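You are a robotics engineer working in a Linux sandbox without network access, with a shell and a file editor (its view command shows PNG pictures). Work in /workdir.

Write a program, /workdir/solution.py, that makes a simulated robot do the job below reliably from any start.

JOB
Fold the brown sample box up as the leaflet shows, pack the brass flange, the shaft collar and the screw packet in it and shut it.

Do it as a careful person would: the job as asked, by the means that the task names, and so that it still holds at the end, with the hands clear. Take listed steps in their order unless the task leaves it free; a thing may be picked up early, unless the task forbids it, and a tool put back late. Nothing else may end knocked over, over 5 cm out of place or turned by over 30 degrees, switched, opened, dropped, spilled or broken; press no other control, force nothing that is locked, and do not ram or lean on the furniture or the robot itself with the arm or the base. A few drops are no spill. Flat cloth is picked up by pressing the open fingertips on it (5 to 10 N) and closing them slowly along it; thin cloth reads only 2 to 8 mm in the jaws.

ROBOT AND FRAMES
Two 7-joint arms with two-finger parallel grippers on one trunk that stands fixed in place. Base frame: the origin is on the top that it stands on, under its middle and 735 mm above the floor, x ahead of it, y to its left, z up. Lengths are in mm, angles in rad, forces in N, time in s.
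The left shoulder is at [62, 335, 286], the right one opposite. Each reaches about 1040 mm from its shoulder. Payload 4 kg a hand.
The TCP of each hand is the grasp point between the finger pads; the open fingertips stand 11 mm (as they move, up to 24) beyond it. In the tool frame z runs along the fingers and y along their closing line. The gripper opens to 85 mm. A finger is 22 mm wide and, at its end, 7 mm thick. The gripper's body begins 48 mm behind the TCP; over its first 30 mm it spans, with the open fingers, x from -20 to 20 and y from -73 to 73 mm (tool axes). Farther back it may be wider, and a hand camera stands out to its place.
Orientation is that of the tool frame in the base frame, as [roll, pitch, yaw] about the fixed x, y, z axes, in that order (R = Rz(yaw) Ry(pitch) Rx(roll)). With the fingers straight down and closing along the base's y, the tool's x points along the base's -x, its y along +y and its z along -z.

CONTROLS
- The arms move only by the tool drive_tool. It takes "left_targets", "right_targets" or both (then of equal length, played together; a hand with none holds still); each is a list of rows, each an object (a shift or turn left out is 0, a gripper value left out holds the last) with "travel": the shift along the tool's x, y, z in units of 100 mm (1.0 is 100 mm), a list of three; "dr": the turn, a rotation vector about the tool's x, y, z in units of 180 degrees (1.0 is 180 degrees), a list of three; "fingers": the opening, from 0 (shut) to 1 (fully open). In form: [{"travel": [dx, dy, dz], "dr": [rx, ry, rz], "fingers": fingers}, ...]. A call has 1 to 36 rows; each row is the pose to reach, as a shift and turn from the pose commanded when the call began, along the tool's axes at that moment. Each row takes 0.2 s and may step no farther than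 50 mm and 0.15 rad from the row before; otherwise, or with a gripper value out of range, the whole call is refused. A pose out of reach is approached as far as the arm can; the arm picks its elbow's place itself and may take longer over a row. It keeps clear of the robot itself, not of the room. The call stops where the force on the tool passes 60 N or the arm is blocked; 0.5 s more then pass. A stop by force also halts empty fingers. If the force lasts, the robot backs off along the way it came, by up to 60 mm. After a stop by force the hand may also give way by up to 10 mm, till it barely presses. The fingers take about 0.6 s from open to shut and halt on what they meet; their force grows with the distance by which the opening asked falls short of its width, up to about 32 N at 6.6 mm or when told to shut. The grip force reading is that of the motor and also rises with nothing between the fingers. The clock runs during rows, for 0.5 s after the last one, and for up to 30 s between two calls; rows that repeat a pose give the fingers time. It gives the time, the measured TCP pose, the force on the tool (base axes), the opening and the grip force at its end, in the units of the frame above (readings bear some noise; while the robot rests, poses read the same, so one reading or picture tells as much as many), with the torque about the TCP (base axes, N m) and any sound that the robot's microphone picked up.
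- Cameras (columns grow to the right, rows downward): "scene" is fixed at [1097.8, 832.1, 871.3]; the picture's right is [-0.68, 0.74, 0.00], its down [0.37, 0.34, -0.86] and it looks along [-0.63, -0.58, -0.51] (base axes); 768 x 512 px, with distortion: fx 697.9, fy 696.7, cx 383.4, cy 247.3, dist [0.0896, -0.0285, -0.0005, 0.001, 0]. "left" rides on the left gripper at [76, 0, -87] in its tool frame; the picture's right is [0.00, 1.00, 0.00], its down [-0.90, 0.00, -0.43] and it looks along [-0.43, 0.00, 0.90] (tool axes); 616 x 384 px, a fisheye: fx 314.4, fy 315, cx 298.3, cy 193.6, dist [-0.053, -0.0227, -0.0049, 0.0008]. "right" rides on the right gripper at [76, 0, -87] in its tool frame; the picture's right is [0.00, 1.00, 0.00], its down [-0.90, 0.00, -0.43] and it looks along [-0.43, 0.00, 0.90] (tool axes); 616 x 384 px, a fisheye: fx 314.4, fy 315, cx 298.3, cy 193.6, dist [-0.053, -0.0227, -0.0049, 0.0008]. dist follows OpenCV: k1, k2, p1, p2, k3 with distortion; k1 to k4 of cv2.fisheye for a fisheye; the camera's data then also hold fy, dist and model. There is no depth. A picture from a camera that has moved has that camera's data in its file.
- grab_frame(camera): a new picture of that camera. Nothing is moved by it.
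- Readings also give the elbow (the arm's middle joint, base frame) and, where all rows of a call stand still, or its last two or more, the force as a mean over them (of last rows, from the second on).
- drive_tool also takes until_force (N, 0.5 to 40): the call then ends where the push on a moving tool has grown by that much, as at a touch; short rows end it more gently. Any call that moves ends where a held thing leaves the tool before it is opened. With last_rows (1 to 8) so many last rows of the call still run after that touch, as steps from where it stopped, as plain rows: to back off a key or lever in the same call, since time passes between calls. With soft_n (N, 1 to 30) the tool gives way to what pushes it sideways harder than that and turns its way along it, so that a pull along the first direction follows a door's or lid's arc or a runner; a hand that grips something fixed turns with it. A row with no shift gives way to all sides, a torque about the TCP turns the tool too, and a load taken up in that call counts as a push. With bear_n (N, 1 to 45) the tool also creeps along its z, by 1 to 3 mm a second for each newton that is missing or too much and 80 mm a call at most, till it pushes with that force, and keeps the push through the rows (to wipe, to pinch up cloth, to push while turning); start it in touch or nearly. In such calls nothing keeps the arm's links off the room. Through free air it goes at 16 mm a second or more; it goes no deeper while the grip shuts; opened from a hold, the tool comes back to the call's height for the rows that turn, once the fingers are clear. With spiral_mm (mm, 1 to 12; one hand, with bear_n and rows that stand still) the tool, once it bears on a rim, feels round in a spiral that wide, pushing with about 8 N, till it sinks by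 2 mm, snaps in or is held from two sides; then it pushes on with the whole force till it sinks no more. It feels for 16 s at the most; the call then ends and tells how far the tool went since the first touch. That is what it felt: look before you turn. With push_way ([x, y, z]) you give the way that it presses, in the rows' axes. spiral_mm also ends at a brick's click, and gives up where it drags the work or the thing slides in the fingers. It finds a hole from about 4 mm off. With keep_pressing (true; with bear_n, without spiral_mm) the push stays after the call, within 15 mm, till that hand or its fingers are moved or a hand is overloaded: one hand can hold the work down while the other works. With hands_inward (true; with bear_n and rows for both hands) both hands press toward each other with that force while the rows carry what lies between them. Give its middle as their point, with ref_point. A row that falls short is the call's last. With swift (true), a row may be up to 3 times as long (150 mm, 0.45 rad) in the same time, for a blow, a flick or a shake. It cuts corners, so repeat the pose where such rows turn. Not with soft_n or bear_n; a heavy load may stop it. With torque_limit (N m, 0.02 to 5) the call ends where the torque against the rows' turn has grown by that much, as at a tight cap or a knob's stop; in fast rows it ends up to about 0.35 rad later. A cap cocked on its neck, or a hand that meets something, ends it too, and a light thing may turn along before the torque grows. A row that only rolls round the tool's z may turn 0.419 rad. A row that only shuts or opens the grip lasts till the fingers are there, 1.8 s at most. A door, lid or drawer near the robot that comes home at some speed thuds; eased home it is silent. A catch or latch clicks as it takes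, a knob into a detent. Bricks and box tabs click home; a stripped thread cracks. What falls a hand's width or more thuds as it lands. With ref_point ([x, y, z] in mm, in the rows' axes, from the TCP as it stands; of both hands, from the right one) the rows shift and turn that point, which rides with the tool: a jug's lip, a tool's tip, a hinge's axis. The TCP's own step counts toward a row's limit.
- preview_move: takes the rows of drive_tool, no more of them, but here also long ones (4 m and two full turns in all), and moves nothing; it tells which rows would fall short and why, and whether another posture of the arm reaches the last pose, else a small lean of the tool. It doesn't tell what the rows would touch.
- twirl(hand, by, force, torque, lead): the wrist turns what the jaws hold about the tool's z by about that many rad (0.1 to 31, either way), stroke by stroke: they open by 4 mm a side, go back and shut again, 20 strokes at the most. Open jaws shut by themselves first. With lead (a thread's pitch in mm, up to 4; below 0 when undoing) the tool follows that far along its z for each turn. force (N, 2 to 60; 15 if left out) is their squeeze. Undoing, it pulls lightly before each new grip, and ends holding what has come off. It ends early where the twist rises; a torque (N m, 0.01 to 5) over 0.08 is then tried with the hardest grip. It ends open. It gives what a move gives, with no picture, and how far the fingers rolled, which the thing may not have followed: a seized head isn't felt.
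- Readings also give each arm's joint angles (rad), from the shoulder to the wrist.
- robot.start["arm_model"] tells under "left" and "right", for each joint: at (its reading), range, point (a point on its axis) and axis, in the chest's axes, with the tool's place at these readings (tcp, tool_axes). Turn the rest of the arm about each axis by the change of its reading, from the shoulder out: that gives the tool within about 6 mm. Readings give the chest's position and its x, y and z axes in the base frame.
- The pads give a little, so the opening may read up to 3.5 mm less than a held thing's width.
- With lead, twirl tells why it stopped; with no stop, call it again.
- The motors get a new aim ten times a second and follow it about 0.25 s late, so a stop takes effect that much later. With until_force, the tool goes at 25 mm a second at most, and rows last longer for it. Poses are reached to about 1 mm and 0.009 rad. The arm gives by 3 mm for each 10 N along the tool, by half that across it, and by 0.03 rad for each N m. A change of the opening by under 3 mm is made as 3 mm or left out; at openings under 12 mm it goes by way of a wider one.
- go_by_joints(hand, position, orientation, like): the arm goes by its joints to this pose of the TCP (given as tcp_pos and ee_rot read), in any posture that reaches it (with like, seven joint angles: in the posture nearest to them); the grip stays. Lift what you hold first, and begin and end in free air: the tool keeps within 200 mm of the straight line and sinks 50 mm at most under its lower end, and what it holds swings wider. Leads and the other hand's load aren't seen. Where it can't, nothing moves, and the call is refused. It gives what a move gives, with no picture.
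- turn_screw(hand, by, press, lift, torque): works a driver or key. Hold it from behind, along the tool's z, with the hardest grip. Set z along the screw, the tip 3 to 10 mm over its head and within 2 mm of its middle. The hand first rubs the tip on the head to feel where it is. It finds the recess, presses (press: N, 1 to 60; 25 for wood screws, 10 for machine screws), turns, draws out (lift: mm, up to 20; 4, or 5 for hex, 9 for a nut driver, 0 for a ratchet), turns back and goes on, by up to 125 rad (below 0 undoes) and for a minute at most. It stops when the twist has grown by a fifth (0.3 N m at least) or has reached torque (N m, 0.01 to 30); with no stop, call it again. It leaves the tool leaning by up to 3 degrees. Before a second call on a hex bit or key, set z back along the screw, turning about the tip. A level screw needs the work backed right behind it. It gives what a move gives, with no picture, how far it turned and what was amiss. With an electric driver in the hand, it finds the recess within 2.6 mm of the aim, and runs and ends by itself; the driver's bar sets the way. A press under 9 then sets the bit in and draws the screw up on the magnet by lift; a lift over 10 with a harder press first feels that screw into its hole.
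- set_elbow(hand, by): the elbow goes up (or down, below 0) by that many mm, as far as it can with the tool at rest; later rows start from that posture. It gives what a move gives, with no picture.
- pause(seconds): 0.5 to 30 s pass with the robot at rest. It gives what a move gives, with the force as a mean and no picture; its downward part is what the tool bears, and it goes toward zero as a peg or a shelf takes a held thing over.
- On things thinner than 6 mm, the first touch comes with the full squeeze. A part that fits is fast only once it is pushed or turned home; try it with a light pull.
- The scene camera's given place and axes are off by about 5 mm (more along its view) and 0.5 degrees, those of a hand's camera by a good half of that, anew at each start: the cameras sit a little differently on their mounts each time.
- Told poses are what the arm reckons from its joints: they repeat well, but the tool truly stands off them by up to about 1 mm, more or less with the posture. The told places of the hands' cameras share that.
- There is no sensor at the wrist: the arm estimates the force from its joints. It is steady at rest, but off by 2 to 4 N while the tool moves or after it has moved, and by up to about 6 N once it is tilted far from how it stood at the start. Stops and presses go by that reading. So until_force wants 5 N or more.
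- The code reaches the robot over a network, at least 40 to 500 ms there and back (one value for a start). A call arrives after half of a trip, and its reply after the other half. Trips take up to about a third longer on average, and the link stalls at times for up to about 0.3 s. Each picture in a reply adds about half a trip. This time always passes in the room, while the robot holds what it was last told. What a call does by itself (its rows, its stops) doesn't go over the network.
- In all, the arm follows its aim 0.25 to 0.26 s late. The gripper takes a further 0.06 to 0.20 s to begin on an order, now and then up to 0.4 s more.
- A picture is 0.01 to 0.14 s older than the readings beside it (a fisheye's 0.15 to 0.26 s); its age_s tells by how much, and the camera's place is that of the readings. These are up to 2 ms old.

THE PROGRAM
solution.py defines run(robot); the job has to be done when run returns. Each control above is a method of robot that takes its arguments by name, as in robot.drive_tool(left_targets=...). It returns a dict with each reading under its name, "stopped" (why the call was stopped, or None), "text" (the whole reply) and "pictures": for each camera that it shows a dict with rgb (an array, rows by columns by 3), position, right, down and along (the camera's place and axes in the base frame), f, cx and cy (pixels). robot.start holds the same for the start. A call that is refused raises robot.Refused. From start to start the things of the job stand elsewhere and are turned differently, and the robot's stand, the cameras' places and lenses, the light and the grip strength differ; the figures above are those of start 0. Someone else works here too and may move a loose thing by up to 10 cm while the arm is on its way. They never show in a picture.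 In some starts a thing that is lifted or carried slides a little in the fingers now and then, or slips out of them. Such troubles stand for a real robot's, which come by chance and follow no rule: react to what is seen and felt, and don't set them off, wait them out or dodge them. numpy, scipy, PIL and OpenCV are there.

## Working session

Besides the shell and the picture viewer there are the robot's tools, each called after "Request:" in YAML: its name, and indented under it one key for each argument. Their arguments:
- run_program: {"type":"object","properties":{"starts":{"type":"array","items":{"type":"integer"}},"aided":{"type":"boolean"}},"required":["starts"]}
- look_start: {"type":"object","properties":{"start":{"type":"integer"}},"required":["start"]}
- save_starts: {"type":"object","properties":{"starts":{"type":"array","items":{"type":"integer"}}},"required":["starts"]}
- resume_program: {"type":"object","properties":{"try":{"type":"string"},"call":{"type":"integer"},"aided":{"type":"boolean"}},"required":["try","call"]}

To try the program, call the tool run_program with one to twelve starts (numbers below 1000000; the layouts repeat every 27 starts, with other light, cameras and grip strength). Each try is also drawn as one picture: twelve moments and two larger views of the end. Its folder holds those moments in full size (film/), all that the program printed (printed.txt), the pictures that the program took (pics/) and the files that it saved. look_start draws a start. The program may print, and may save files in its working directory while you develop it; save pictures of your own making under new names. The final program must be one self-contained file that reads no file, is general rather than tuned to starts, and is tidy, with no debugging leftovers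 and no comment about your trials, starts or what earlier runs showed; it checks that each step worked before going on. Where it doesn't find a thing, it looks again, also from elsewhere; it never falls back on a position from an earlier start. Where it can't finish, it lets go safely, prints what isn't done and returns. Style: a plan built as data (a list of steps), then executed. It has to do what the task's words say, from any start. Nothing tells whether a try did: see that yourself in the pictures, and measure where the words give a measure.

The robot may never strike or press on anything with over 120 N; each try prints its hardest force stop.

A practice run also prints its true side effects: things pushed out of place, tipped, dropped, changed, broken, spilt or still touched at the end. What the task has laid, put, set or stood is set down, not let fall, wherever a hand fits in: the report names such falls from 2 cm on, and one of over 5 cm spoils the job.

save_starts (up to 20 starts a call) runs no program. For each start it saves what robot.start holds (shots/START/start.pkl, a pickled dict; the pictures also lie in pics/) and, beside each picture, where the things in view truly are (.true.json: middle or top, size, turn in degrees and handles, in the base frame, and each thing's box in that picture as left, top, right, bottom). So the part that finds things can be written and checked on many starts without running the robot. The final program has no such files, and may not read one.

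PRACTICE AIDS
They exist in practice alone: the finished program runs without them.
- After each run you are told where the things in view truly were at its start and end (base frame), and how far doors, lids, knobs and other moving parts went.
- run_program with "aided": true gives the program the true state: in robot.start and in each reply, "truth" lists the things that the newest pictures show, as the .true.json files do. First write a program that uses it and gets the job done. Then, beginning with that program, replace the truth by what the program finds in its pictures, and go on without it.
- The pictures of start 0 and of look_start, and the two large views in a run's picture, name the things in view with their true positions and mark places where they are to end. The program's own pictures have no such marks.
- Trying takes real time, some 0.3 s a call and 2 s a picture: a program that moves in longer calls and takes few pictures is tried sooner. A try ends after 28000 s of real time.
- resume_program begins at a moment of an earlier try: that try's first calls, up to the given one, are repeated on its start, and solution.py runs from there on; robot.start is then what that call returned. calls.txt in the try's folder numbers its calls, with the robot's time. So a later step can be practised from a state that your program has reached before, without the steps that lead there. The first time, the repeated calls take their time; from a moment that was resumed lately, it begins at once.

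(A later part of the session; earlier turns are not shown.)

```bash
cd /workdir; cat src/h_job.py
```

```text
# --------------------------------------------------------------------------------- the items

# In an item's frame the fingers close along y and the wrist leans toward x.
# widths: across y, and across x if that differs; low: how far down the fingertips may go;
# slot: its place in the box frame
Item = namedtuple("Item", "widths radius low slot most_lean")
ITEMS = {
    "brass flange": Item((28,), 22, 9, (-41, 17, 0), 30),
    "shaft collar": Item((40,), 20, 6, (42, 17, 180), 30),
    "screw packet": Item((55, 36), 30, 6, (0, -24, 90), 20),
}
Grasp = namedtuple("Grasp", "hand pose width lean")
LIFT, OVER_WALL, HOVER = 15, 52, 80


def grasps(item, most_lean, sides):
    """Ways to take an item, in its frame and with the fingers open; the most upright come first."""
    for lean, (side, width), hand, camera in product(range(0, most_lean + 1, 10), enumerate(item.widths[:sides]),
                                                     HANDS, (0, 180)):
        corner = (7 * cos(camera) * min(1, lean / 20), 0)
        pose = tip(0, 0, item.low + 4 * sin(lean), aim(camera, 0, lean), corner, width)
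        yield Grasp(hand, carried(pose, (0, 0, 90 * side))._replace(gap=width + 26), width, lean)


def item_balls(name, place, z=9):
    rim_points = heading(np.arange(0, 360, 45.0)) * (ITEMS[name].radius - 9)
    return np.c_[placed(rim_points + UP * z, place), np.full(8, 9.0)]


def load_of(name, grasp):
    """Balls over the item in the hand, in the tool frame."""
    balls = item_balls(name, (0, 0, 0))
    return np.c_[(balls[:, :3] - grasp.pose.p) @ grasp.pose.R, balls[:, 3]]


def within(inner, outer):
    """A place that is given in the frame of another place, in the base frame."""
    return np.r_[placed([(*inner[:2], 0)], outer)[0, :2], inner[2] + outer[2]]


# ----------------------------------------------------------------------------------- the job

# from where to look at a spot: how far round, back and up; the best come first
VIEWPOINTS = sorted(product(range(-180, 180, 20), (30, 80, 140), (165, 210, OVERHEAD)),
                    key=lambda point: abs(point[0]) + point[1] / 2 + point[2] / 2)


class Job:
    """What is known of the box and the items, and the steps that work on them."""

    def __init__(self, robot):
        self.room = Room()
        self.arms = Arms(robot, self.room)
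        self.mounts = {camera: np.zeros(6) for camera in HANDS}
        self.tints, self.overviews, self.planner = {}, [], None
        self.place, self.angles = None, {}
        self.bending = {}, {}  # angles before and after a fold whose outcome has not been seen yet
        self.items, self.packed = {}, {}  # places in the base frame; places in the box frame
        self.in_hand = None  # the item being moved, until it is seen where it should be

    # looking

    def view(self, camera):
        in_the_way = np.vstack([ROBOT] + [self.arms.balls(hand) for hand in HANDS])
        return View(camera, self.arms.picture(camera), self.mounts, self.tints, in_the_way)

    def note_things(self, but=None):
        """Tell the arms what to keep clear of."""
        points = placed(box_points(self.angles, 12), self.place)
        self.items.update({name: within(slot, self.place) for name, slot in self.packed.items()})
        balls = [item_balls(name, place) for name, place in self.items.items() if name != but]
        self.arms.things = np.vstack([np.c_[points, np.full(len(points), 2.0)], *balls])

    def look_at(self, hand, spot, bearing):
        """A view of a spot on the table, from as near to that bearing as the hand can go."""
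        options = [carried(Pose(np.array([back, 0, z]), aim(0), 85.0), (*spot[:2], bearing + turned))
                   for turned, back, z in VIEWPOINTS]
        pose = next((pose for pose in options if self.arms.leeway(hand, [pose])[:ARM].min() > 12), None)
        if pose:
            self.arms.travel(hand, pose)
        return self.view(hand)

    def look_round(self, attempt, place=None):
        middle = within((0, 30, 0), self.place if place is None else place)
        return [self.look_at(hand, middle, SIDE[hand] * (80, 20, 130)[attempt % 3]) for hand in HANDS]

    def sightings(self, views):
        """Fits of the box: in these views, then in others, searching ever more widely."""
        place = self.place
        for attempt in range(5):
            fit = fit_fold(views, place, self.angles, *self.bending)
            yield fit
            views = self.overview(0) if attempt == 3 else self.look_round(attempt, place if attempt > 1 else None)
            place = search_box(views, fit.angles, self.place, *((280, 92) if attempt else (120, 40)))
        yield fit_fold(views, place, self.angles, *self.bending)

    def locate(self, views):
        """Find the box anew; gives how far off it was."""
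        fit = next(filter(sound, self.sightings(views)), None)
        if not fit:
            raise Trouble("the box is not to be seen")
        moved, self.place, self.angles = apart(fit.place, self.place), fit.place, fit.angles
        self.bending = {}, {}
        self.note_things()
        return moved

    def box_is_gone(self, *hands):
        """A quick check, with the hands where they are, that the box's outline is where it was."""
        edges = [find_edges(self.view(hand), self.place, self.angles, 4) for hand in hands]
        return sum(len(e.missed) - 0.3 * len(e.panel) for e in edges) > 10

    def find(self, name, views=()):
        """Find an item near where it was, else by looking there from other sides, else anywhere."""
        for attempt in range(4):
            if name in self.items:
                cells = grid(*[np.arange(c - 150, c + 150, 2) for c in self.items[name][:2]])
                if attempt or not views:
                    hand = "left" if self.items[name][1] > 0 else "right"
                    views = [self.look_at(hand, self.items[name], SIDE[hand] * (0, 60, -60, 120)[attempt])]
            if attempt == 3 or name not in self.items:
                views, cells = views if attempt == 0 and views else self.overview(attempt), table_cells(2)
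            found = find_item(name, views, cells)
            if found is not None:
                self.items[name] = found
                self.note_things()
                return found
        raise Trouble(f"the {name} is not to be seen")

    def overview(self, attempt):
        """Views from high up: first over the middle, then from beside and ahead of each arm."""
        views = []
        for bearing, roll in (-30, 30), (95, 0), (35, 35):
            for hand, side in SIDE.items():
                self.arms.travel(hand, upright(hand, side * bearing, OVERHEAD, side * (roll - 25 * attempt)))
                views.append(self.view(hand))
        return views

    # getting ready

    def unfold_arms(self):
        for hand in sorted(HANDS, key=lambda hand: SIDE[hand] * self.arms.told[hand].p[1]):
            self.arms.unfold(hand)

    def survey(self):
        """Find the flat blank, map the table round it and find the items."""
        for attempt in range(3):
            self.overviews = self.overview(attempt)
            views = self.overviews[:2]
            place = fit_box(views, search_box(views, {}, (180, 0, 0), 300, 180), {}).place
            edges = [find_edges(view, place, {}, 10) for view in views]
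            if sum(len(e.panel) - 2 * len(e.missed) for e in edges) > 60:
                self.place = place
                self.room.learn(self.overviews, self.place)
                for name in ITEMS:
                    self.find(name, self.overviews)
                return
        raise Trouble("the blank is not to be seen")

    def calibrate(self):
        """Learn from the flat blank how the hands' cameras sit on their mounts."""
        views = self.look_round(1) + self.look_round(0)
        self.place = fit_box(views[-2:], search_box(views[-2:], {}, self.place, 120, 40), {}).place
        views += [view for view in self.overviews if apart(fit_box([view], self.place, {}).place, self.place) < 12]
        fit = fit_box(views, self.place, {}, (10, 5, 3, 3), HANDS)
        if not sound(fit):
            for mount in self.mounts.values():
                mount[:] = 0
            raise Trouble("the views of the blank disagree")
        self.place = fit.place
        self.note_things()

    def lay_out(self):
        self.planner = Planner(self.room, FOLDS, self.place)

    # moving the box

    def bring(self, k):
        """Slide the box to where fold k can be made; gives the best way and the working hand."""
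        for attempt in range(10):
            self.clear_table(k)
            margins = self.planner.fold_margins(k, self.place[None])[..., 0]
            planned = self.planner.slides(k, self.place)
            slides, flat = planned or [self.planner.nudge(k, self.place)], not self.planner.before[k]
            will_do = margins.max() > (8 if flat else 3) - attempt and (attempt or flat or not planned)
            if will_do or apart(slides[-1].places[-1], self.place) < 3:
                i, j = np.unravel_index(np.argmax(margins.clip(None, 14)), margins.shape)
                return self.planner.folds[k].ways[i], HANDS[j]
            if flat:
                self.shift_blank(slides[0].places[-1])
            else:
                for slide in slides:
                    self.slide(slide)
        raise Trouble("the box cannot be brought within reach")

    def slide(self, slide):
        """Pinch a side wall and slide the box along these places."""
        arms, hand, grip = self.arms, slide.hand, slide.grip
        above = raised(grip, HOVER)._replace(gap=36.0)
        arms.travel(hand, carried(above, self.place))
        if self.locate([self.view(hand)]) > 8:
            raise Trouble("the box has been moved")
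        path = [carried(grip, place) for place in slide.places]
        arms.make_room(hand, path, 130)
        arms.arrive(hand, carried(above, self.place))
        arms.move(hand, [carried(raised(above, z - HOVER), self.place) for z in (30, 15, 0)])
        if arms.grip(hand, 0) > 9:
            raise Trouble("the fingers caught more than the side wall")
        arms.move(hand, path + path[-1:], step=30)
        self.place = slide.places[-1]
        arms.grip(hand, 26)
        arms.move(hand, [raised(arms.told[hand], HOVER)])
        self.note_things()
        self.locate(self.look_round(0))

    def shift_blank(self, goal):
        """Take the flat blank a stretch toward goal and see where it has got to."""
        way, angle = goal[:2] - self.place[:2], wrap(goal[2] - self.place[2])
        change = self.drag(way) if norm(way) > 2.5 * abs(angle) else self.shove(np.clip(angle, -15, 15))
        views = self.look_round(0)
        self.place = search_box(views, {}, self.place + change, 80, 32)
        self.locate(views)

    def shove(self, angle):
        """Turn the blank by pushing a side edge with a fingertip, far from the blank's middle."""
        options, edges = [], ((119.5, -88), (121, -40), (109, 165), (109, 190))
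        for (x, y), hand, camera in product(edges, HANDS, range(0, 360, 90)):
            lever, rest = y - BLANK_MIDDLE[1], x + (7 if camera % 180 else 11)
            depth, side = np.radians(abs(angle)) * (120**2 + lever**2) / abs(lever), np.sign(angle * lever)
            poses = landing(lambda z: tip(side * (rest + 8), y, z, aim(camera))).poses
            poses += [tip(side * (rest - depth + back), y, z, aim(camera))
                      for back, z in ((0, -0.7), (4, 0), (4, 100))]
            path = [carried(pose, self.place) for pose in poses]
            balls = np.vstack([hand_balls(pose) for pose in path])
            margin = min(self.room.margin(hand, poses, self.place[None])[0],
                         self.room.read(self.room.table, tip_of(path[0])) - 10,
                         *(ball_gap(balls, item_balls(name, place)) for name, place in self.items.items()))
            options.append((depth + shortfall(margin), margin, hand, path))
        _, margin, hand, path = min(options, key=lambda option: option[0])
        if margin < 0:
            raise Trouble("no hand can turn the blank")
        self.arms.make_room(hand, path, 30)
        self.arms.arrive(hand, path[0])
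        self.arms.move(hand, path[1:-3])
        self.arms.move(hand, path[-3:-1], step=6)
        self.arms.move(hand, path[-1:])
        return UP * angle

    def drag(self, way):
        """Draw the blank along with a fingertip on it, which slips about as far."""
        stroke = np.r_[way * min(1.7, 110 / norm(way)), 0]
        spots = placed(grid(np.arange(-50, 51, 10), np.arange(-110, 211, 20), [0]).reshape(-1, 3), self.place)
        lever = spots - placed([BLANK_MIDDLE], self.place)
        cost = (np.abs(np.cross(lever, stroke)[:, 2]) - 0.15 * lever @ stroke) / norm(stroke)
        starts = np.repeat(spots - stroke / 5, 12, 0) + np.outer(np.tile(np.arange(0, 360, 30), len(spots)), UP)
        options = []
        for hand, lean, camera in product(HANDS, (0, 20), (0, 180)):
            pose = tip(0, 0, CARD + 5 + 11 * sin(lean), aim(camera, 0, lean))
            margin = np.min([self.room.margin(hand, [pose, raised(pose, HOVER)], starts + stroke * part)
                             for part in (0, 0.5, 1)], 0)
            margin[self.room.read(self.room.table, at_height(starts + stroke, 0)) < 10] = -99
            total = np.repeat(cost, 12) + lean / 4 + shortfall(margin + 4)
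            options.append((total.min(), hand, carried(pose, starts[np.argmin(total)])))
        _, hand, pose = min(options, key=lambda option: option[0])
        self.arms.make_room(hand, [pose, pose._replace(p=pose.p + stroke)], 30)
        self.arms.arrive(hand, raised(pose, HOVER))
        self.arms.move(hand, [raised(pose, 15), pose])
        self.arms.press(hand, 10)
        down = self.arms.told[hand]
        self.arms.move(hand, [down._replace(p=down.p + stroke)], step=12, bear_n=10,
                       push_way=(down.R.T @ -UP).tolist())
        self.arms.move(hand, [raised(self.arms.told[hand], HOVER)])
        return 0.6 * stroke

    # moving the items

    def pick_margins(self, name, grasp, places):
        self.note_things(but=name)
        margins, things = self.reach_of(grasp, places), self.arms.things[self.arms.things[:, 2] > 6]
        for i in np.flatnonzero(margins > 0):
            margins[i] = min(margins[i], ball_gap(hand_balls(carried(grasp.pose, places[i])), things) + 8)
        return margins

    def picks(self, name, most_lean, sides):
        """Grasps that reach the item where it lies, each with the item's yaw that suits it best."""
        item, (x, y, yaw) = ITEMS[name], self.items[name]
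        places = np.array([(x, y, yaw + a) for a in range(0, 360, 180 if len(item.widths) > 1 else 15)])
        for grasp in grasps(item, most_lean, sides):
            margins = self.pick_margins(name, grasp, places)
            if margins.max() > 5:
                yield grasp, places[np.argmax(margins)]

    def take(self, name, grasp, source):
        """Look at the item from just above, grip it, check its width and lift it a little."""
        arms, hand, before = self.arms, grasp.hand, self.items[name]
        arms.travel(hand, carried(raised(grasp.pose, HOVER), source))
        found = self.find(name, [self.view(hand)])
        source = np.r_[found[:2], source[2] + wrap(2 * (found[2] - before[2])) / 2]
        if norm((found - before)[:2]) > 25 or self.pick_margins(name, grasp, source[None]) < 2:
            raise Trouble(f"the {name} has been moved")
        arms.arrive(hand, carried(raised(grasp.pose, HOVER), source))
        self.in_hand = name
        arms.move(hand, [carried(raised(grasp.pose, z), source) for z in (30, 12, 4, 0)])
        if not -6 < arms.grip(hand, 0) - grasp.width < 4:
            raise Trouble(f"the {name} is not rightly in the fingers")
        arms.load[hand] = load_of(name, grasp)
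        arms.move(hand, [raised(arms.told[hand], LIFT)])

    def approach_tray(self, hand, high):
        """Take the load, just over the table, to under the last free one of these poses outside the tray.

        Gives that pose's number, and how far a touch on the table shows the load to have slid in the fingers.
        """
        arms = self.arms
        low = [raised(pose, LIFT - OVER_WALL) for pose in high]
        outside = takewhile(lambda pose: not self.in_tray(tip_of(pose), 20), low)
        last = max((i for i, pose in enumerate(outside) if (arms.leeway(hand, [pose]) > (0, 5, 0, 12, 0)).all()),
                   default=0)
        route = arms.route(hand, low[0], [low[last]])
        if not route or max(pose.p[2] for pose in route) > high[0].p[2]:
            last, route = 0, []
        arms.move(hand, route)
        arms.lower(hand, LIFT)
        sag = np.clip(arms.measured(hand).p[2] - (low[last].p[2] - LIFT), 0, 12)
        arms.move(hand, [raised(low[last], sag)])
        arms.told[hand] = arms.measured(hand)._replace(gap=0.0)
        return last, sag

    def lift_in(self, hand, down):
        """Lift the load only as much as the wall asks, and only while the box is seen to be there."""
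        arms, ends = self.arms, (raised(self.arms.told[hand], OVER_WALL - LIFT), raised(down, OVER_WALL - CARD))
        arms.make_room(hand, glide(hand, *ends), 30)
        high = [ends[0], *arms.way_to(hand, *ends, things=0)]
        last, sag = self.approach_tray(hand, high)
        high = [raised(pose, sag) for pose in high]
        for ahead, back in (([high[last], *high[last:]], high[last::-1]),
                            ([raised(down, 20), raised(down, LIFT)], high[::-1])):
            if self.box_is_gone(*HANDS):
                arms.move(hand, back[:1] + back)
                raise Trouble("the box has been moved")
            arms.move(hand, ahead)

    def transfer(self, name, grasp, source, target, floor=0.0):
        """Move an item to a place on the table, or on the box's floor."""
        arms, hand = self.arms, grasp.hand
        down = carried(raised(grasp.pose, floor), target)._replace(gap=0.0)
        self.take(name, grasp, source)
        try:
            if floor:
                self.lift_in(hand, down)
            else:
                arms.arrive(hand, raised(down, LIFT))
        finally:
            self.items[name] = np.r_[tip_of(arms.told[hand])[:2], target[2]]
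        if arms.measured(hand).gap < grasp.width - 8:
            raise Trouble(f"the {name} has slipped out")
        arms.set_down(hand, LIFT + 0.5)
        arms.move(hand, [raised(arms.told[hand], HOVER)])
        arms.grip(hand, grasp.pose.gap)
        self.find(name, [self.view(hand)])
        self.in_hand = None

    def in_box(self, name):
        """An item's place in the box frame."""
        x, y, yaw = self.items[name]
        return np.r_[in_box_frame(np.array([x, y, 0]), self.place)[:2], yaw - self.place[2]]

    def in_tray(self, spot, beyond=0):
        return (np.abs(in_box_frame(at_height(spot, 0), self.place)[:2]) - beyond < (65, 50)).all()

    def reach_of(self, grasp, places):
        return self.room.margin(grasp.hand, [grasp.pose, raised(grasp.pose, HOVER)], places)

    def effort(self, grasp, places):
        """Leaning, reaching across or back and having little leeway all count against a grasp."""
        return (3 * grasp.lean + 2 * np.maximum(0, -SIDE[grasp.hand] * places[:, 1])
                + 2 * np.maximum(0, 120 - places[:, 0]) + shortfall(self.reach_of(grasp, places) - 2))

    def carrying_leeway(self, way, name, grasp, source, target):
        ends = [carried(raised(grasp.pose, LIFT), end) for end in (source, target)]
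        return self.arms.leeway(grasp.hand, way(grasp.hand, *ends), load_of(name, grasp))

    def park(self, name, swept, tray):
        """Move an item to a spot that the box will not cover and from which it can go into the tray."""
        item, slot = ITEMS[name], within(ITEMS[name].slot, tray)
        free = (swept > item.radius + 28) & (self.room.table > 45) & (self.room.field[..., 2] > 55)
        for other in set(self.items) - {name}:
            free &= norm(self.room.cells[..., :2] - self.items[other][:2]) > 90
        cells = self.room.cells[::4, ::4][free[::4, ::4]]
        spots = (cells[:, None] + np.outer(np.arange(0, 360, 30), UP)).reshape(-1, 3)
        packing = list(grasps(item, item.most_lean, 1))
        efforts = np.array([self.effort(grasp, spots) + self.effort(grasp, slot[None]) for grasp in packing])
        later = (efforts.min(0) + norm(spots[:, :2] - tray[:2]) / 3
                 + shortfall((self.room.read(swept, spots) - item.radius) / 3))
        options = []
        for grasp, source in self.picks(name, 50, 2):
            cost = (self.effort(grasp, source[None]) + norm(spots[:, :2] - source[:2]) / 2
                    + self.effort(grasp, spots) + later)
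            options += [(cost[i], grasp, source, i) for i in np.argsort(cost)[:180:3]]
        if not options:
            raise Trouble(f"the {name} is out of reach")

        def with_detours(option):
            cost, grasp, source, i = option
            barred = (self.carrying_leeway(way, name, grasp, source, spots[i])[:ARM].min() < 5
                      for way in (glide, over_the_top))
            onward = self.carrying_leeway(glide, name, packing[np.argmin(efforts[:, i])], spots[i], slot)
            return cost + 400 * sum(takewhile(bool, barred)) + 400 * (onward[:THINGS].min() < 0)

        _, grasp, source, i = min(sorted(options, key=lambda option: option[0])[:300], key=with_detours)
        self.transfer(name, grasp, source, spots[i])
        if norm((self.items[name] - spots[i])[:2]) > 12:
            raise Trouble(f"the {name} did not arrive")

    def clear_table(self, k):
        """Park the items that lie in the way of the tray's folds from k on."""
        swept, tray = self.planner.swept(range(k, TRAY_FOLDS), self.place)
        for name in sorted(set(ITEMS) - set(self.packed), key=lambda name: -self.items[name][0]):
            if self.room.read(swept, at_height(self.items[name], 0)) < ITEMS[name].radius + 17:
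                self.park(name, swept, tray)

    # the steps

    def fold(self, k):
        """Make fold k, unless it is seen to be made already."""
        fold = self.planner.folds[k]

        def lacking():
            return [name for name, least in fold.least.items() if self.angles.get(name, 0) < least]

        if lacking():
            self.arms.clicks = 0
        if lacking() or self.arms.clicks < fold.tabs:
            way, worker = self.bring(k)
            hands = {"hold": OTHER[worker], "work": worker}
            self.hover(hands, way)
            if self.locate([self.view(hand) for hand in HANDS]) > 8:
                raise Trouble("the box has been moved")
            self.hover(hands, way)
            self.perform(hands, way[:1])
            if self.box_is_gone(worker):
                raise Trouble("the box has been moved")
            self.bending = self.planner.before[k], fold.angles
            self.perform(hands, way[1:])
            if self.arms.clicks < fold.tabs:
                raise Trouble("the tabs have not clicked home")
            self.locate([self.view(hand) for hand in HANDS])
        if lacking():
            name = lacking()[0]
            raise Trouble(f"the {name} stands at {self.angles[name]:.0f} degrees only")

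    def perform(self, hands, strokes):
        arms = self.arms
        for stroke in strokes:
            if not (stroke.seeks_slots and arms.clicks >= 2):
                arms.move(hands[stroke.role], [carried(pose, self.place) for pose in stroke.poses], stroke.step)
            if stroke.press:
                arms.press(hands[stroke.role], stroke.press)
            if stroke.dwell:
                arms.wait(stroke.dwell)

    def hover(self, hands, way):
        """Take both hands to where their first strokes begin."""
        goals = {hand: carried(poses_of(way, role)[0], self.place) for role, hand in hands.items()}
        for hand, goal in [*goals.items()] * 2:
            now = self.arms.told[hand]
            if norm(now.p - goal.p) > 8 or norm(now.R[:, 0] - goal.R[:, 0]) > 0.1:
                self.arms.travel(hand, goal)
        if any(norm(self.arms.told[hand].p - goal.p) > 8 for hand, goal in goals.items()):
            raise Trouble("the hands are in each other's way")

    def pack(self, name):
        """Take an item to its slot in the tray and see that it lies there."""
        def off_slot():
            return norm((self.in_box(name) - ITEMS[name].slot)[:2])

        if off_slot() > 12 and self.put_in(name):
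            self.locate([self.view(hand) for hand in HANDS])
            if off_slot() > 12:
                raise Trouble(f"the {name} is not where it belongs")
        self.packed[name] = self.in_box(name)

    def put_in(self, name):
        """Move an item into its slot, by way of a handier spot where it lies awkwardly.

        Gives False for an item that lies elsewhere in the tray and cannot be taken hold of there.
        """
        item = ITEMS[name]
        if max(self.reach_of(grasp, within(item.slot, self.place)[None]) for grasp in grasps(item, 20, 1)) < 5:
            self.bring(TRAY_FOLDS - 1)
        target = within(item.slot, self.place)
        for least in (0, -999):
            options = [(self.effort(grasp, np.array([source, target])).sum(), grasp, source)
                       for grasp, source in self.picks(name, item.most_lean, 1)
                       if self.reach_of(grasp, target[None]) > 3
                       and self.carrying_leeway(glide, name, grasp, source, target)[:THINGS].min() > least]
            if options:
                self.transfer(name, *min(options, key=lambda option: option[0])[1:], target, CARD)
                return True
            if self.in_tray(self.items[name]):
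                return False
            self.park(name, *self.planner.swept(range(TRAY_FOLDS, TRAY_FOLDS), self.place))
        raise Trouble(f"no hand can take the {name} to its place")

    def stand_back(self):
        for hand in HANDS:
            self.arms.travel(hand, AT_EASE[hand])

    def let_go(self):
        """Set down or release whatever is held, and lift both hands clear; the pressing one last."""
        arms = self.arms
        for hand in sorted(HANDS, key=lambda hand: arms.reply[hand + "_wrist_force"][2]):
            pose = arms.told[hand] = arms.measured(hand)
            if len(arms.load[hand]) and pose.gap > 20:
                arms.told[hand] = pose._replace(gap=0.0)
                arms.set_down(hand, tip_of(pose)[2] - 4)
            elif pose.gap > 2 and tip_of(pose)[2] < FREE_AIR:
                arms.grip(hand, min(85, pose.gap + 12))
            arms.load[hand] = np.zeros((0, 4))
            arms.move(hand, [raised(arms.told[hand], max(0, 120 - tip_of(pose)[2]))], step=20)

    def recover(self):
        """Let go, and see where the box and the item last handled are now."""
        self.let_go()
        if self.planner:
            self.locate(self.look_round(0))
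        if self.in_hand:
            self.find(self.in_hand)
            self.in_hand = None


TRIES = 8
PLAN = [
    ("unfold the arms", Job.unfold_arms),
    ("find the blank and the items", Job.survey),
    ("check the cameras", Job.calibrate),
    ("choose where to fold", Job.lay_out),
    *[(f"fold the {FOLDS[k].name}", Job.fold, k) for k in range(TRAY_FOLDS)],
    *[(f"pack the {name}", Job.pack, name) for name in ITEMS],
    *[(f"fold the {FOLDS[k].name}", Job.fold, k) for k in range(TRAY_FOLDS, len(FOLDS))],
    ("take the hands away", Job.stand_back),
]
```

```bash
cd /workdir; cat src/a_head.py src/b_arm.py src/c_box.py src/i_run.py
```

```text
"""Fold the brown sample box, pack the flange, the collar and the screw packet, and shut it.

Lengths are in mm, angles in degrees. The box frame has its origin under the middle of the box's
floor, x toward one side wall and y toward the lid. Every fold is written down as hand strokes in
that frame; the box is then placed where both arms can make these strokes. PLAN, at the end of
the file, lists the steps.
"""
import re
from collections import namedtuple
from itertools import product, takewhile

import cv2
import numpy as np
from scipy import ndimage, sparse
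from scipy.optimize import least_squares
from scipy.sparse.csgraph import dijkstra
from scipy.spatial.transform import Rotation

HANDS = ("left", "right")
OTHER = {"left": "right", "right": "left"}
SIDE = {"left": 1, "right": -1}
UP = np.array([0.0, 0.0, 1.0])


class Trouble(Exception):
    """Something did not go as meant; the step may be tried again."""


# ---------------------------------------------------------------------------------- geometry

Pose = namedtuple("Pose", "p R gap")  # TCP, tool axes, opening of the fingers


def sin(deg):
    return np.sin(np.radians(deg))


def cos(deg):
    return np.cos(np.radians(deg))


def wrap(deg):
    return (deg + 180) % 360 - 180


def heading(deg):
    """The level unit vector of this azimuth."""
    return np.stack([cos(deg), sin(deg), np.zeros_like(deg, float)], -1)


def azimuth(v):
    return np.degrees(np.arctan2(v[..., 1], v[..., 0]))


def dot(a, b):
    return np.einsum("...i,...i->...", a, b)


def norm(v):
    return np.sqrt(dot(v, v))


def turn(vector):
    """Rotation matrix of a rotation vector in degrees."""
    return Rotation.from_rotvec(np.radians(vector)).as_matrix()


def placed(points, place):
    """Box-frame points (n, 3) in the base frame, for one place (x, y, yaw) or an array of them."""
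    place = np.asarray(place, float)
    yaw = place[..., 2]
    axes = np.stack([heading(yaw), heading(yaw + 90), UP + 0 * place, place * (1, 1, 0)], -2)
    return np.c_[points, np.ones(len(points))] @ axes


def at_height(points, z):
    """The same x and y, at height z."""
    return np.concatenate([points[..., :2], np.full(points.shape[:-1] + (1,), float(z))], -1)


def carried(pose, place):
    """A box-frame pose in the base frame."""
    return Pose(placed([pose.p], place)[0], turn(UP * place[2]) @ pose.R, pose.gap)


def aim(camera, toward=0.0, lean=0.0):
    """Tool axes with the fingers down, the camera to one side and the wrist leaning to another."""
    upright = np.column_stack([heading(camera), heading(camera - 90), -UP])
    return turn(heading(toward + 90) * lean) @ upright


def finger_reach(gap):
    """How far the fingertips stand beyond the TCP."""
    return 24 - 13 * (gap / 85) ** 2.2


def tip(x, y, z, R, edge=(0, 0), gap=0.0):
    """The pose that puts a point of the fingertips' end plane (edge: its tool x, y) at x, y, z."""
    return Pose(np.array([x, y, z], float) - R @ [edge[0], edge[1], finger_reach(gap)], R, gap)


def raised(pose, by):
    return pose._replace(p=pose.p + UP * by)


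def tip_of(pose):
    """The middle of the fingertips' end plane."""
    return pose.p + pose.R[:, 2] * finger_reach(pose.gap)


def mirrored(pose):
    """The same pose at the other side of the box."""
    flip = np.diag([-1.0, 1, 1])
    return Pose(flip @ pose.p, flip @ pose.R @ np.diag([1.0, -1, 1]), pose.gap)


def grid(*axes):
    return np.stack(np.meshgrid(*axes, indexing="ij"), -1).astype(float)


# -------------------------------------------------------------------------------------- arms

SHOULDER = {"left": np.array([60.0, 330, 286]), "right": np.array([60.0, -330, 286])}
UPPER_ARM, FOREARM, WRIST_TO_TCP, LINK = 421.0, 314.0, 309.5, 52.0
NEAREST_WRIST, FARTHEST_WRIST, MOST_ROLL = 252.0, 700.0, 155.0
OVERHEAD = 320.0  # a hand this high passes over everything on the table


def wrist_of(pose):
    return pose.p - WRIST_TO_TCP * pose.R[:, 2]


def forearm_of(hand, wrist):
    """Direction from the raised elbow to the wrist, and the elbow's axis."""
    span = wrist - SHOULDER[hand]
    length = norm(span)
    bend = np.arccos(np.clip((FOREARM**2 + length**2 - UPPER_ARM**2) / (2 * FOREARM * length), -1, 1))
    slope = (np.arcsin(span[..., 2] / length) - bend)[..., None]
    return np.cos(slope) * heading(azimuth(span)) + np.sin(slope) * UP, heading(azimuth(span) + 90)


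def least_radius(wrist_height):
    """How far out a wrist this high must be for the upper arm to lean forward."""
    under_elbow = SHOULDER["left"][2] + UPPER_ARM - 3 - wrist_height
    return 46 + np.sqrt(np.maximum(FOREARM**2 - under_elbow**2, 0))


def reach_margin(hand, wrist, camera, fingers):
    """How far (about in mm) the arm stays from its limits; camera, fingers: the tool's x and z."""
    span = wrist - SHOULDER[hand]
    length = norm(span)
    along, axis = forearm_of(hand, wrist)
    outward = np.cross(along, axis)
    straight = camera - (dot(camera, along) / (1 + dot(fingers, along)))[..., None] * (along + fingers)
    twist = np.degrees(np.arctan2(dot(straight, axis), dot(straight, outward)))
    bend = np.degrees(np.arccos(np.clip(dot(fingers, along), -1, 1)))
    swivel = np.degrees(np.arctan2(-dot(fingers, axis), np.abs(dot(fingers, outward))))
    roll = np.maximum(np.abs(twist), np.abs(twist - swivel * np.minimum(1, bend / 20)))
    return np.min([length - NEAREST_WRIST, FARTHEST_WRIST - length, MOST_ROLL - roll, 108 - bend,
                   160 - np.abs(azimuth(span)), norm(span[..., :2]) - least_radius(wrist[..., 2]) + 15], 0)


def hand_balls(pose):
    """Balls (x, y, z, radius) that cover the hand up to the wrist."""
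    half, end = pose.gap / 2, finger_reach(pose.gap)
    balls = [(0, 0, -62, 26), (0, 0, -105, 39), (0, 0, -150, 41), (0, 0, -200, 41), (0, 0, -250, 44),
             (0, 0, -WRIST_TO_TCP, 58), (-40, 0, -101, 23), (80, 0, -101, 26), (48, 0, -112, 15)]
    for s in (-1, 1):
        balls += [(0, s * (half + 3), end - 8, 10), (0, s * (half + 4), end - 25, 12),
                  (0, s * (half + 13), end - 46, 20), (0, s * (41 + half / 4), -50, 24),
                  (57, s * 22, -153, 26)]
    balls = np.array(balls, float)
    balls[:, :3] = pose.p + balls[:, :3] @ pose.R.T
    return balls


def arm_balls(hand, pose):
    wrist = wrist_of(pose)
    elbow = wrist - FOREARM * forearm_of(hand, wrist)[0]
    links = np.r_[np.linspace(wrist, elbow, 7)[1:], np.linspace(elbow, SHOULDER[hand], 8)[1:-1]]
    return np.r_[hand_balls(pose), np.c_[links, np.full(len(links), LINK)]]


def ball_gap(a, b):
    """The least distance between two sets of balls."""
    return (norm(a[:, None, :3] - b[:, :3]) - a[:, None, 3] - b[:, 3]).min()


def posture(hand, pose):
    """A pose as the wrist's x and y from the shoulder, the TCP's z, the roll and two leans."""
    span = wrist_of(pose) - SHOULDER[hand]
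    tilt = np.cross(-UP, pose.R[:, 2])
    tilt *= np.degrees(np.arccos(np.clip(-pose.R[2, 2], -1, 1))) / max(norm(tilt), 1e-9)
    camera = azimuth((turn(-tilt) @ pose.R)[:, 0])
    return np.r_[span[:2], pose.p[2], wrap(camera - azimuth(span)), (turn(-UP * camera) @ tilt)[:2]]


def posed(hand, numbers, gap, radius=280):
    """The pose of a posture, with the wrist kept at least radius off the shoulder."""
    R = turn(UP * (azimuth(numbers) + numbers[3])) @ turn([*numbers[4:], 0]) @ aim(0)
    radius = max(norm(numbers[:2]), radius, least_radius(numbers[2] - WRIST_TO_TCP * R[2, 2]))
    wrist = SHOULDER[hand] + radius * heading(azimuth(numbers))
    return Pose(at_height(wrist + WRIST_TO_TCP * R[:, 2], numbers[2]), R, gap)


def glide(hand, start, goal):
    """Poses from start to goal that keep the wrist off the shoulder and never wind it up."""
    a, b = posture(hand, start), posture(hand, goal)
    swing, radius = azimuth(b) - azimuth(a), min(norm(a[:2]), norm(b[:2]), 280)
    if abs(swing) > 120:
        midway = posed(hand, np.r_[heading(azimuth(a) + swing / 2)[:2], (a + b)[2:] / 2], goal.gap, radius)
        return glide(hand, start, midway) + glide(hand, midway, goal)
    length = max(norm((b - a)[:3]) + abs(swing), 5.6 * (abs(swing + b[3] - a[3]) + norm((b - a)[4:])))
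    return [posed(hand, row, goal.gap, radius) for row in np.linspace(a, b, int(length / 42) + 2)[1:-1]] + [goal]


def with_halves(start, poses):
    """The poses after start and those halfway between them, so that no thin wall is missed."""
    return [pose for a, b in zip([start, *poses], poses) for pose in (b._replace(p=(a.p + b.p) / 2), b)]


def over_the_top(hand, start, goal, roll=None):
    """Up, across (at this roll, if one is given) and down."""
    tops = np.array([posture(hand, raised(pose, OVERHEAD + 5 - pose.p[2])) for pose in (start, goal)])
    if roll is not None:
        tops[:, 3] = roll
    a, b = (posed(hand, top, goal.gap) for top in tops)
    return glide(hand, start, a) + glide(hand, a, b) + glide(hand, b, goal)


def upright(hand, bearing, z, roll, radius=0):
    """A pose with open fingers pointing down, at this bearing from the shoulder."""
    radius = max(radius, least_radius(z + WRIST_TO_TCP))
    return Pose(at_height(SHOULDER[hand] + radius * heading(bearing), z), aim(bearing + roll), 85.0)


def bearing_of(hand, pose):
    return azimuth(wrist_of(pose) - SHOULDER[hand])


def roll_of(hand, pose):
    """How far the camera is turned from facing away from the shoulder."""
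    return wrap(azimuth(pose.R[:, 0]) - bearing_of(hand, pose))


# ----------------------------------------------------------------------------------- the box

Panel = namedtuple("Panel", "parent hinge out outline")  # out: the way it lies from its crease


def strip(y0, y1, half0, half1):
    return [(-half0, y0), (half0, y0), (half1, y1), (-half1, y1)]


def box_panels():
    """The panels of the flat blank, each after the one that it hangs on."""
    panels = {
        "floor": Panel(None, (0, 0), 0, strip(-61.5, 61.5, 76.5, 76.5)),
        "front wall": Panel("floor", (0, -61.5), -90, strip(-61.5, -106.5, 76.5, 76.5)),
        "wall top": Panel("front wall", (0, -106.5), -90, strip(-106.5, -113, 74, 74)),
        "inner wall": Panel("wall top", (0, -113), -90, strip(-113, -157, 73, 72)),
        "back wall": Panel("floor", (0, 61.5), 90, strip(61.5, 106.5, 76.5, 76.5)),
        "lid": Panel("back wall", (0, 106.5), 90, strip(106.5, 219.5, 72.5, 72.5)),
        "lid flap": Panel("lid", (0, 219.5), 90, strip(219.5, 257, 66.5, 56)),
    }
    paired = {
        "side": Panel("floor", (76.5, 0), 0, [(76.5, -58.5), (121, -58.5), (121, 58.5), (76.5, 58.5)]),
        "front ear": Panel("side", (99, -58.5), -90,
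                           [(79.5, -58.5), (119.5, -58.5), (119.5, -99), (109.5, -117), (79.5, -117)]),
        "back ear": Panel("side", (99, 58.5), 90,
                          [(79.5, 58.5), (119.5, 58.5), (119.5, 93), (109.5, 111), (79.5, 111)]),
        "lid wing": Panel("lid", (72.5, 176), 0, [(72.5, 113), (80, 115), (92, 126), (102, 140),
                                                  (109, 154), (109, 198), (72.5, 213)]),
        "tab": Panel("inner wall", (41, -157), -90, [(25, -157), (58, -157), (58, -160), (25, -160)]),
    }
    for (side, s), (name, p) in product((("right ", 1), ("left ", -1)), paired.items()):
        panels[side + name] = Panel(side + p.parent if p.parent in paired else p.parent,
                                    (s * p.hinge[0], p.hinge[1]), p.out if s > 0 else 180 - p.out,
                                    [(s * x, y) for x, y in p.outline])
    return panels


PANELS = box_panels()
CARD = 3.0  # its thickness
BLANK_MIDDLE = (0, 35, 0)


def panel_frames(angles):
    """For each panel, the matrix (3, 4) that takes its flat points to their folded places."""
    frames = {}
    for name, panel in PANELS.items():
        own = np.eye(4)
        if angles.get(name):
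            pivot = np.array([*panel.hinge, CARD / 2])
            own[:3, :3] = turn(heading(panel.out - 90) * angles[name])
            own[:3, 3] = pivot - own[:3, :3] @ pivot
        frames[name] = frames[panel.parent] @ own if panel.parent else own[:3]
    return frames


def part_way(old, new, part):
    return {name: old.get(name, 0) + (angle - old.get(name, 0)) * part for name, angle in new.items()}


def rim(name, spacing, z):
    """Points round a flat panel (homogeneous), and the directions of the edges they lie on."""
    corners = np.array(PANELS[name].outline, float)
    points, ways = [], []
    for a, b in zip(corners, np.roll(corners, -1, 0)):
        count = int(norm(b - a) / spacing + 0.5)
        points += [[*(a + (b - a) * (i + 0.5) / count), z, 1] for i in range(count)]
        ways += [[*(b - a) / norm(b - a), 0, 0]] * count
    return np.reshape(points, (-1, 4)), np.reshape(ways, (-1, 4))


def slab(name):
    """The corners (homogeneous) of a flat panel's two faces."""
    return np.array([(x, y, z, 1) for x, y in PANELS[name].outline for z in (0, CARD)])


def box_points(angles, spacing=28):
    """A sparse cloud over the edges of all panels, in the box frame."""
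    return np.vstack([np.r_[slab(name)[::2], rim(name, spacing, 0)[0]] @ frame.T
                      for name, frame in panel_frames(angles).items()])


def attempt_step(job, what, step, *arguments):
    """Do one step of the plan; after any trouble, let go, look again and begin it anew."""
    for attempt in range(TRIES):
        try:
            if attempt:
                job.recover()
            step(job, *arguments)
            return True
        except (Trouble, ValueError, cv2.error) as trouble:
            print(f"Trying to {what}: {trouble}.")
    return False


def run(robot):
    job = Job(robot)
    for number, entry in enumerate(PLAN):
        if not attempt_step(job, *entry):
            attempt_step(job, "let go", Job.let_go)
            print("Not done:", "; ".join(entry[0] for entry in PLAN[number:]))
            return
    print("The box is folded, packed and shut.")
```

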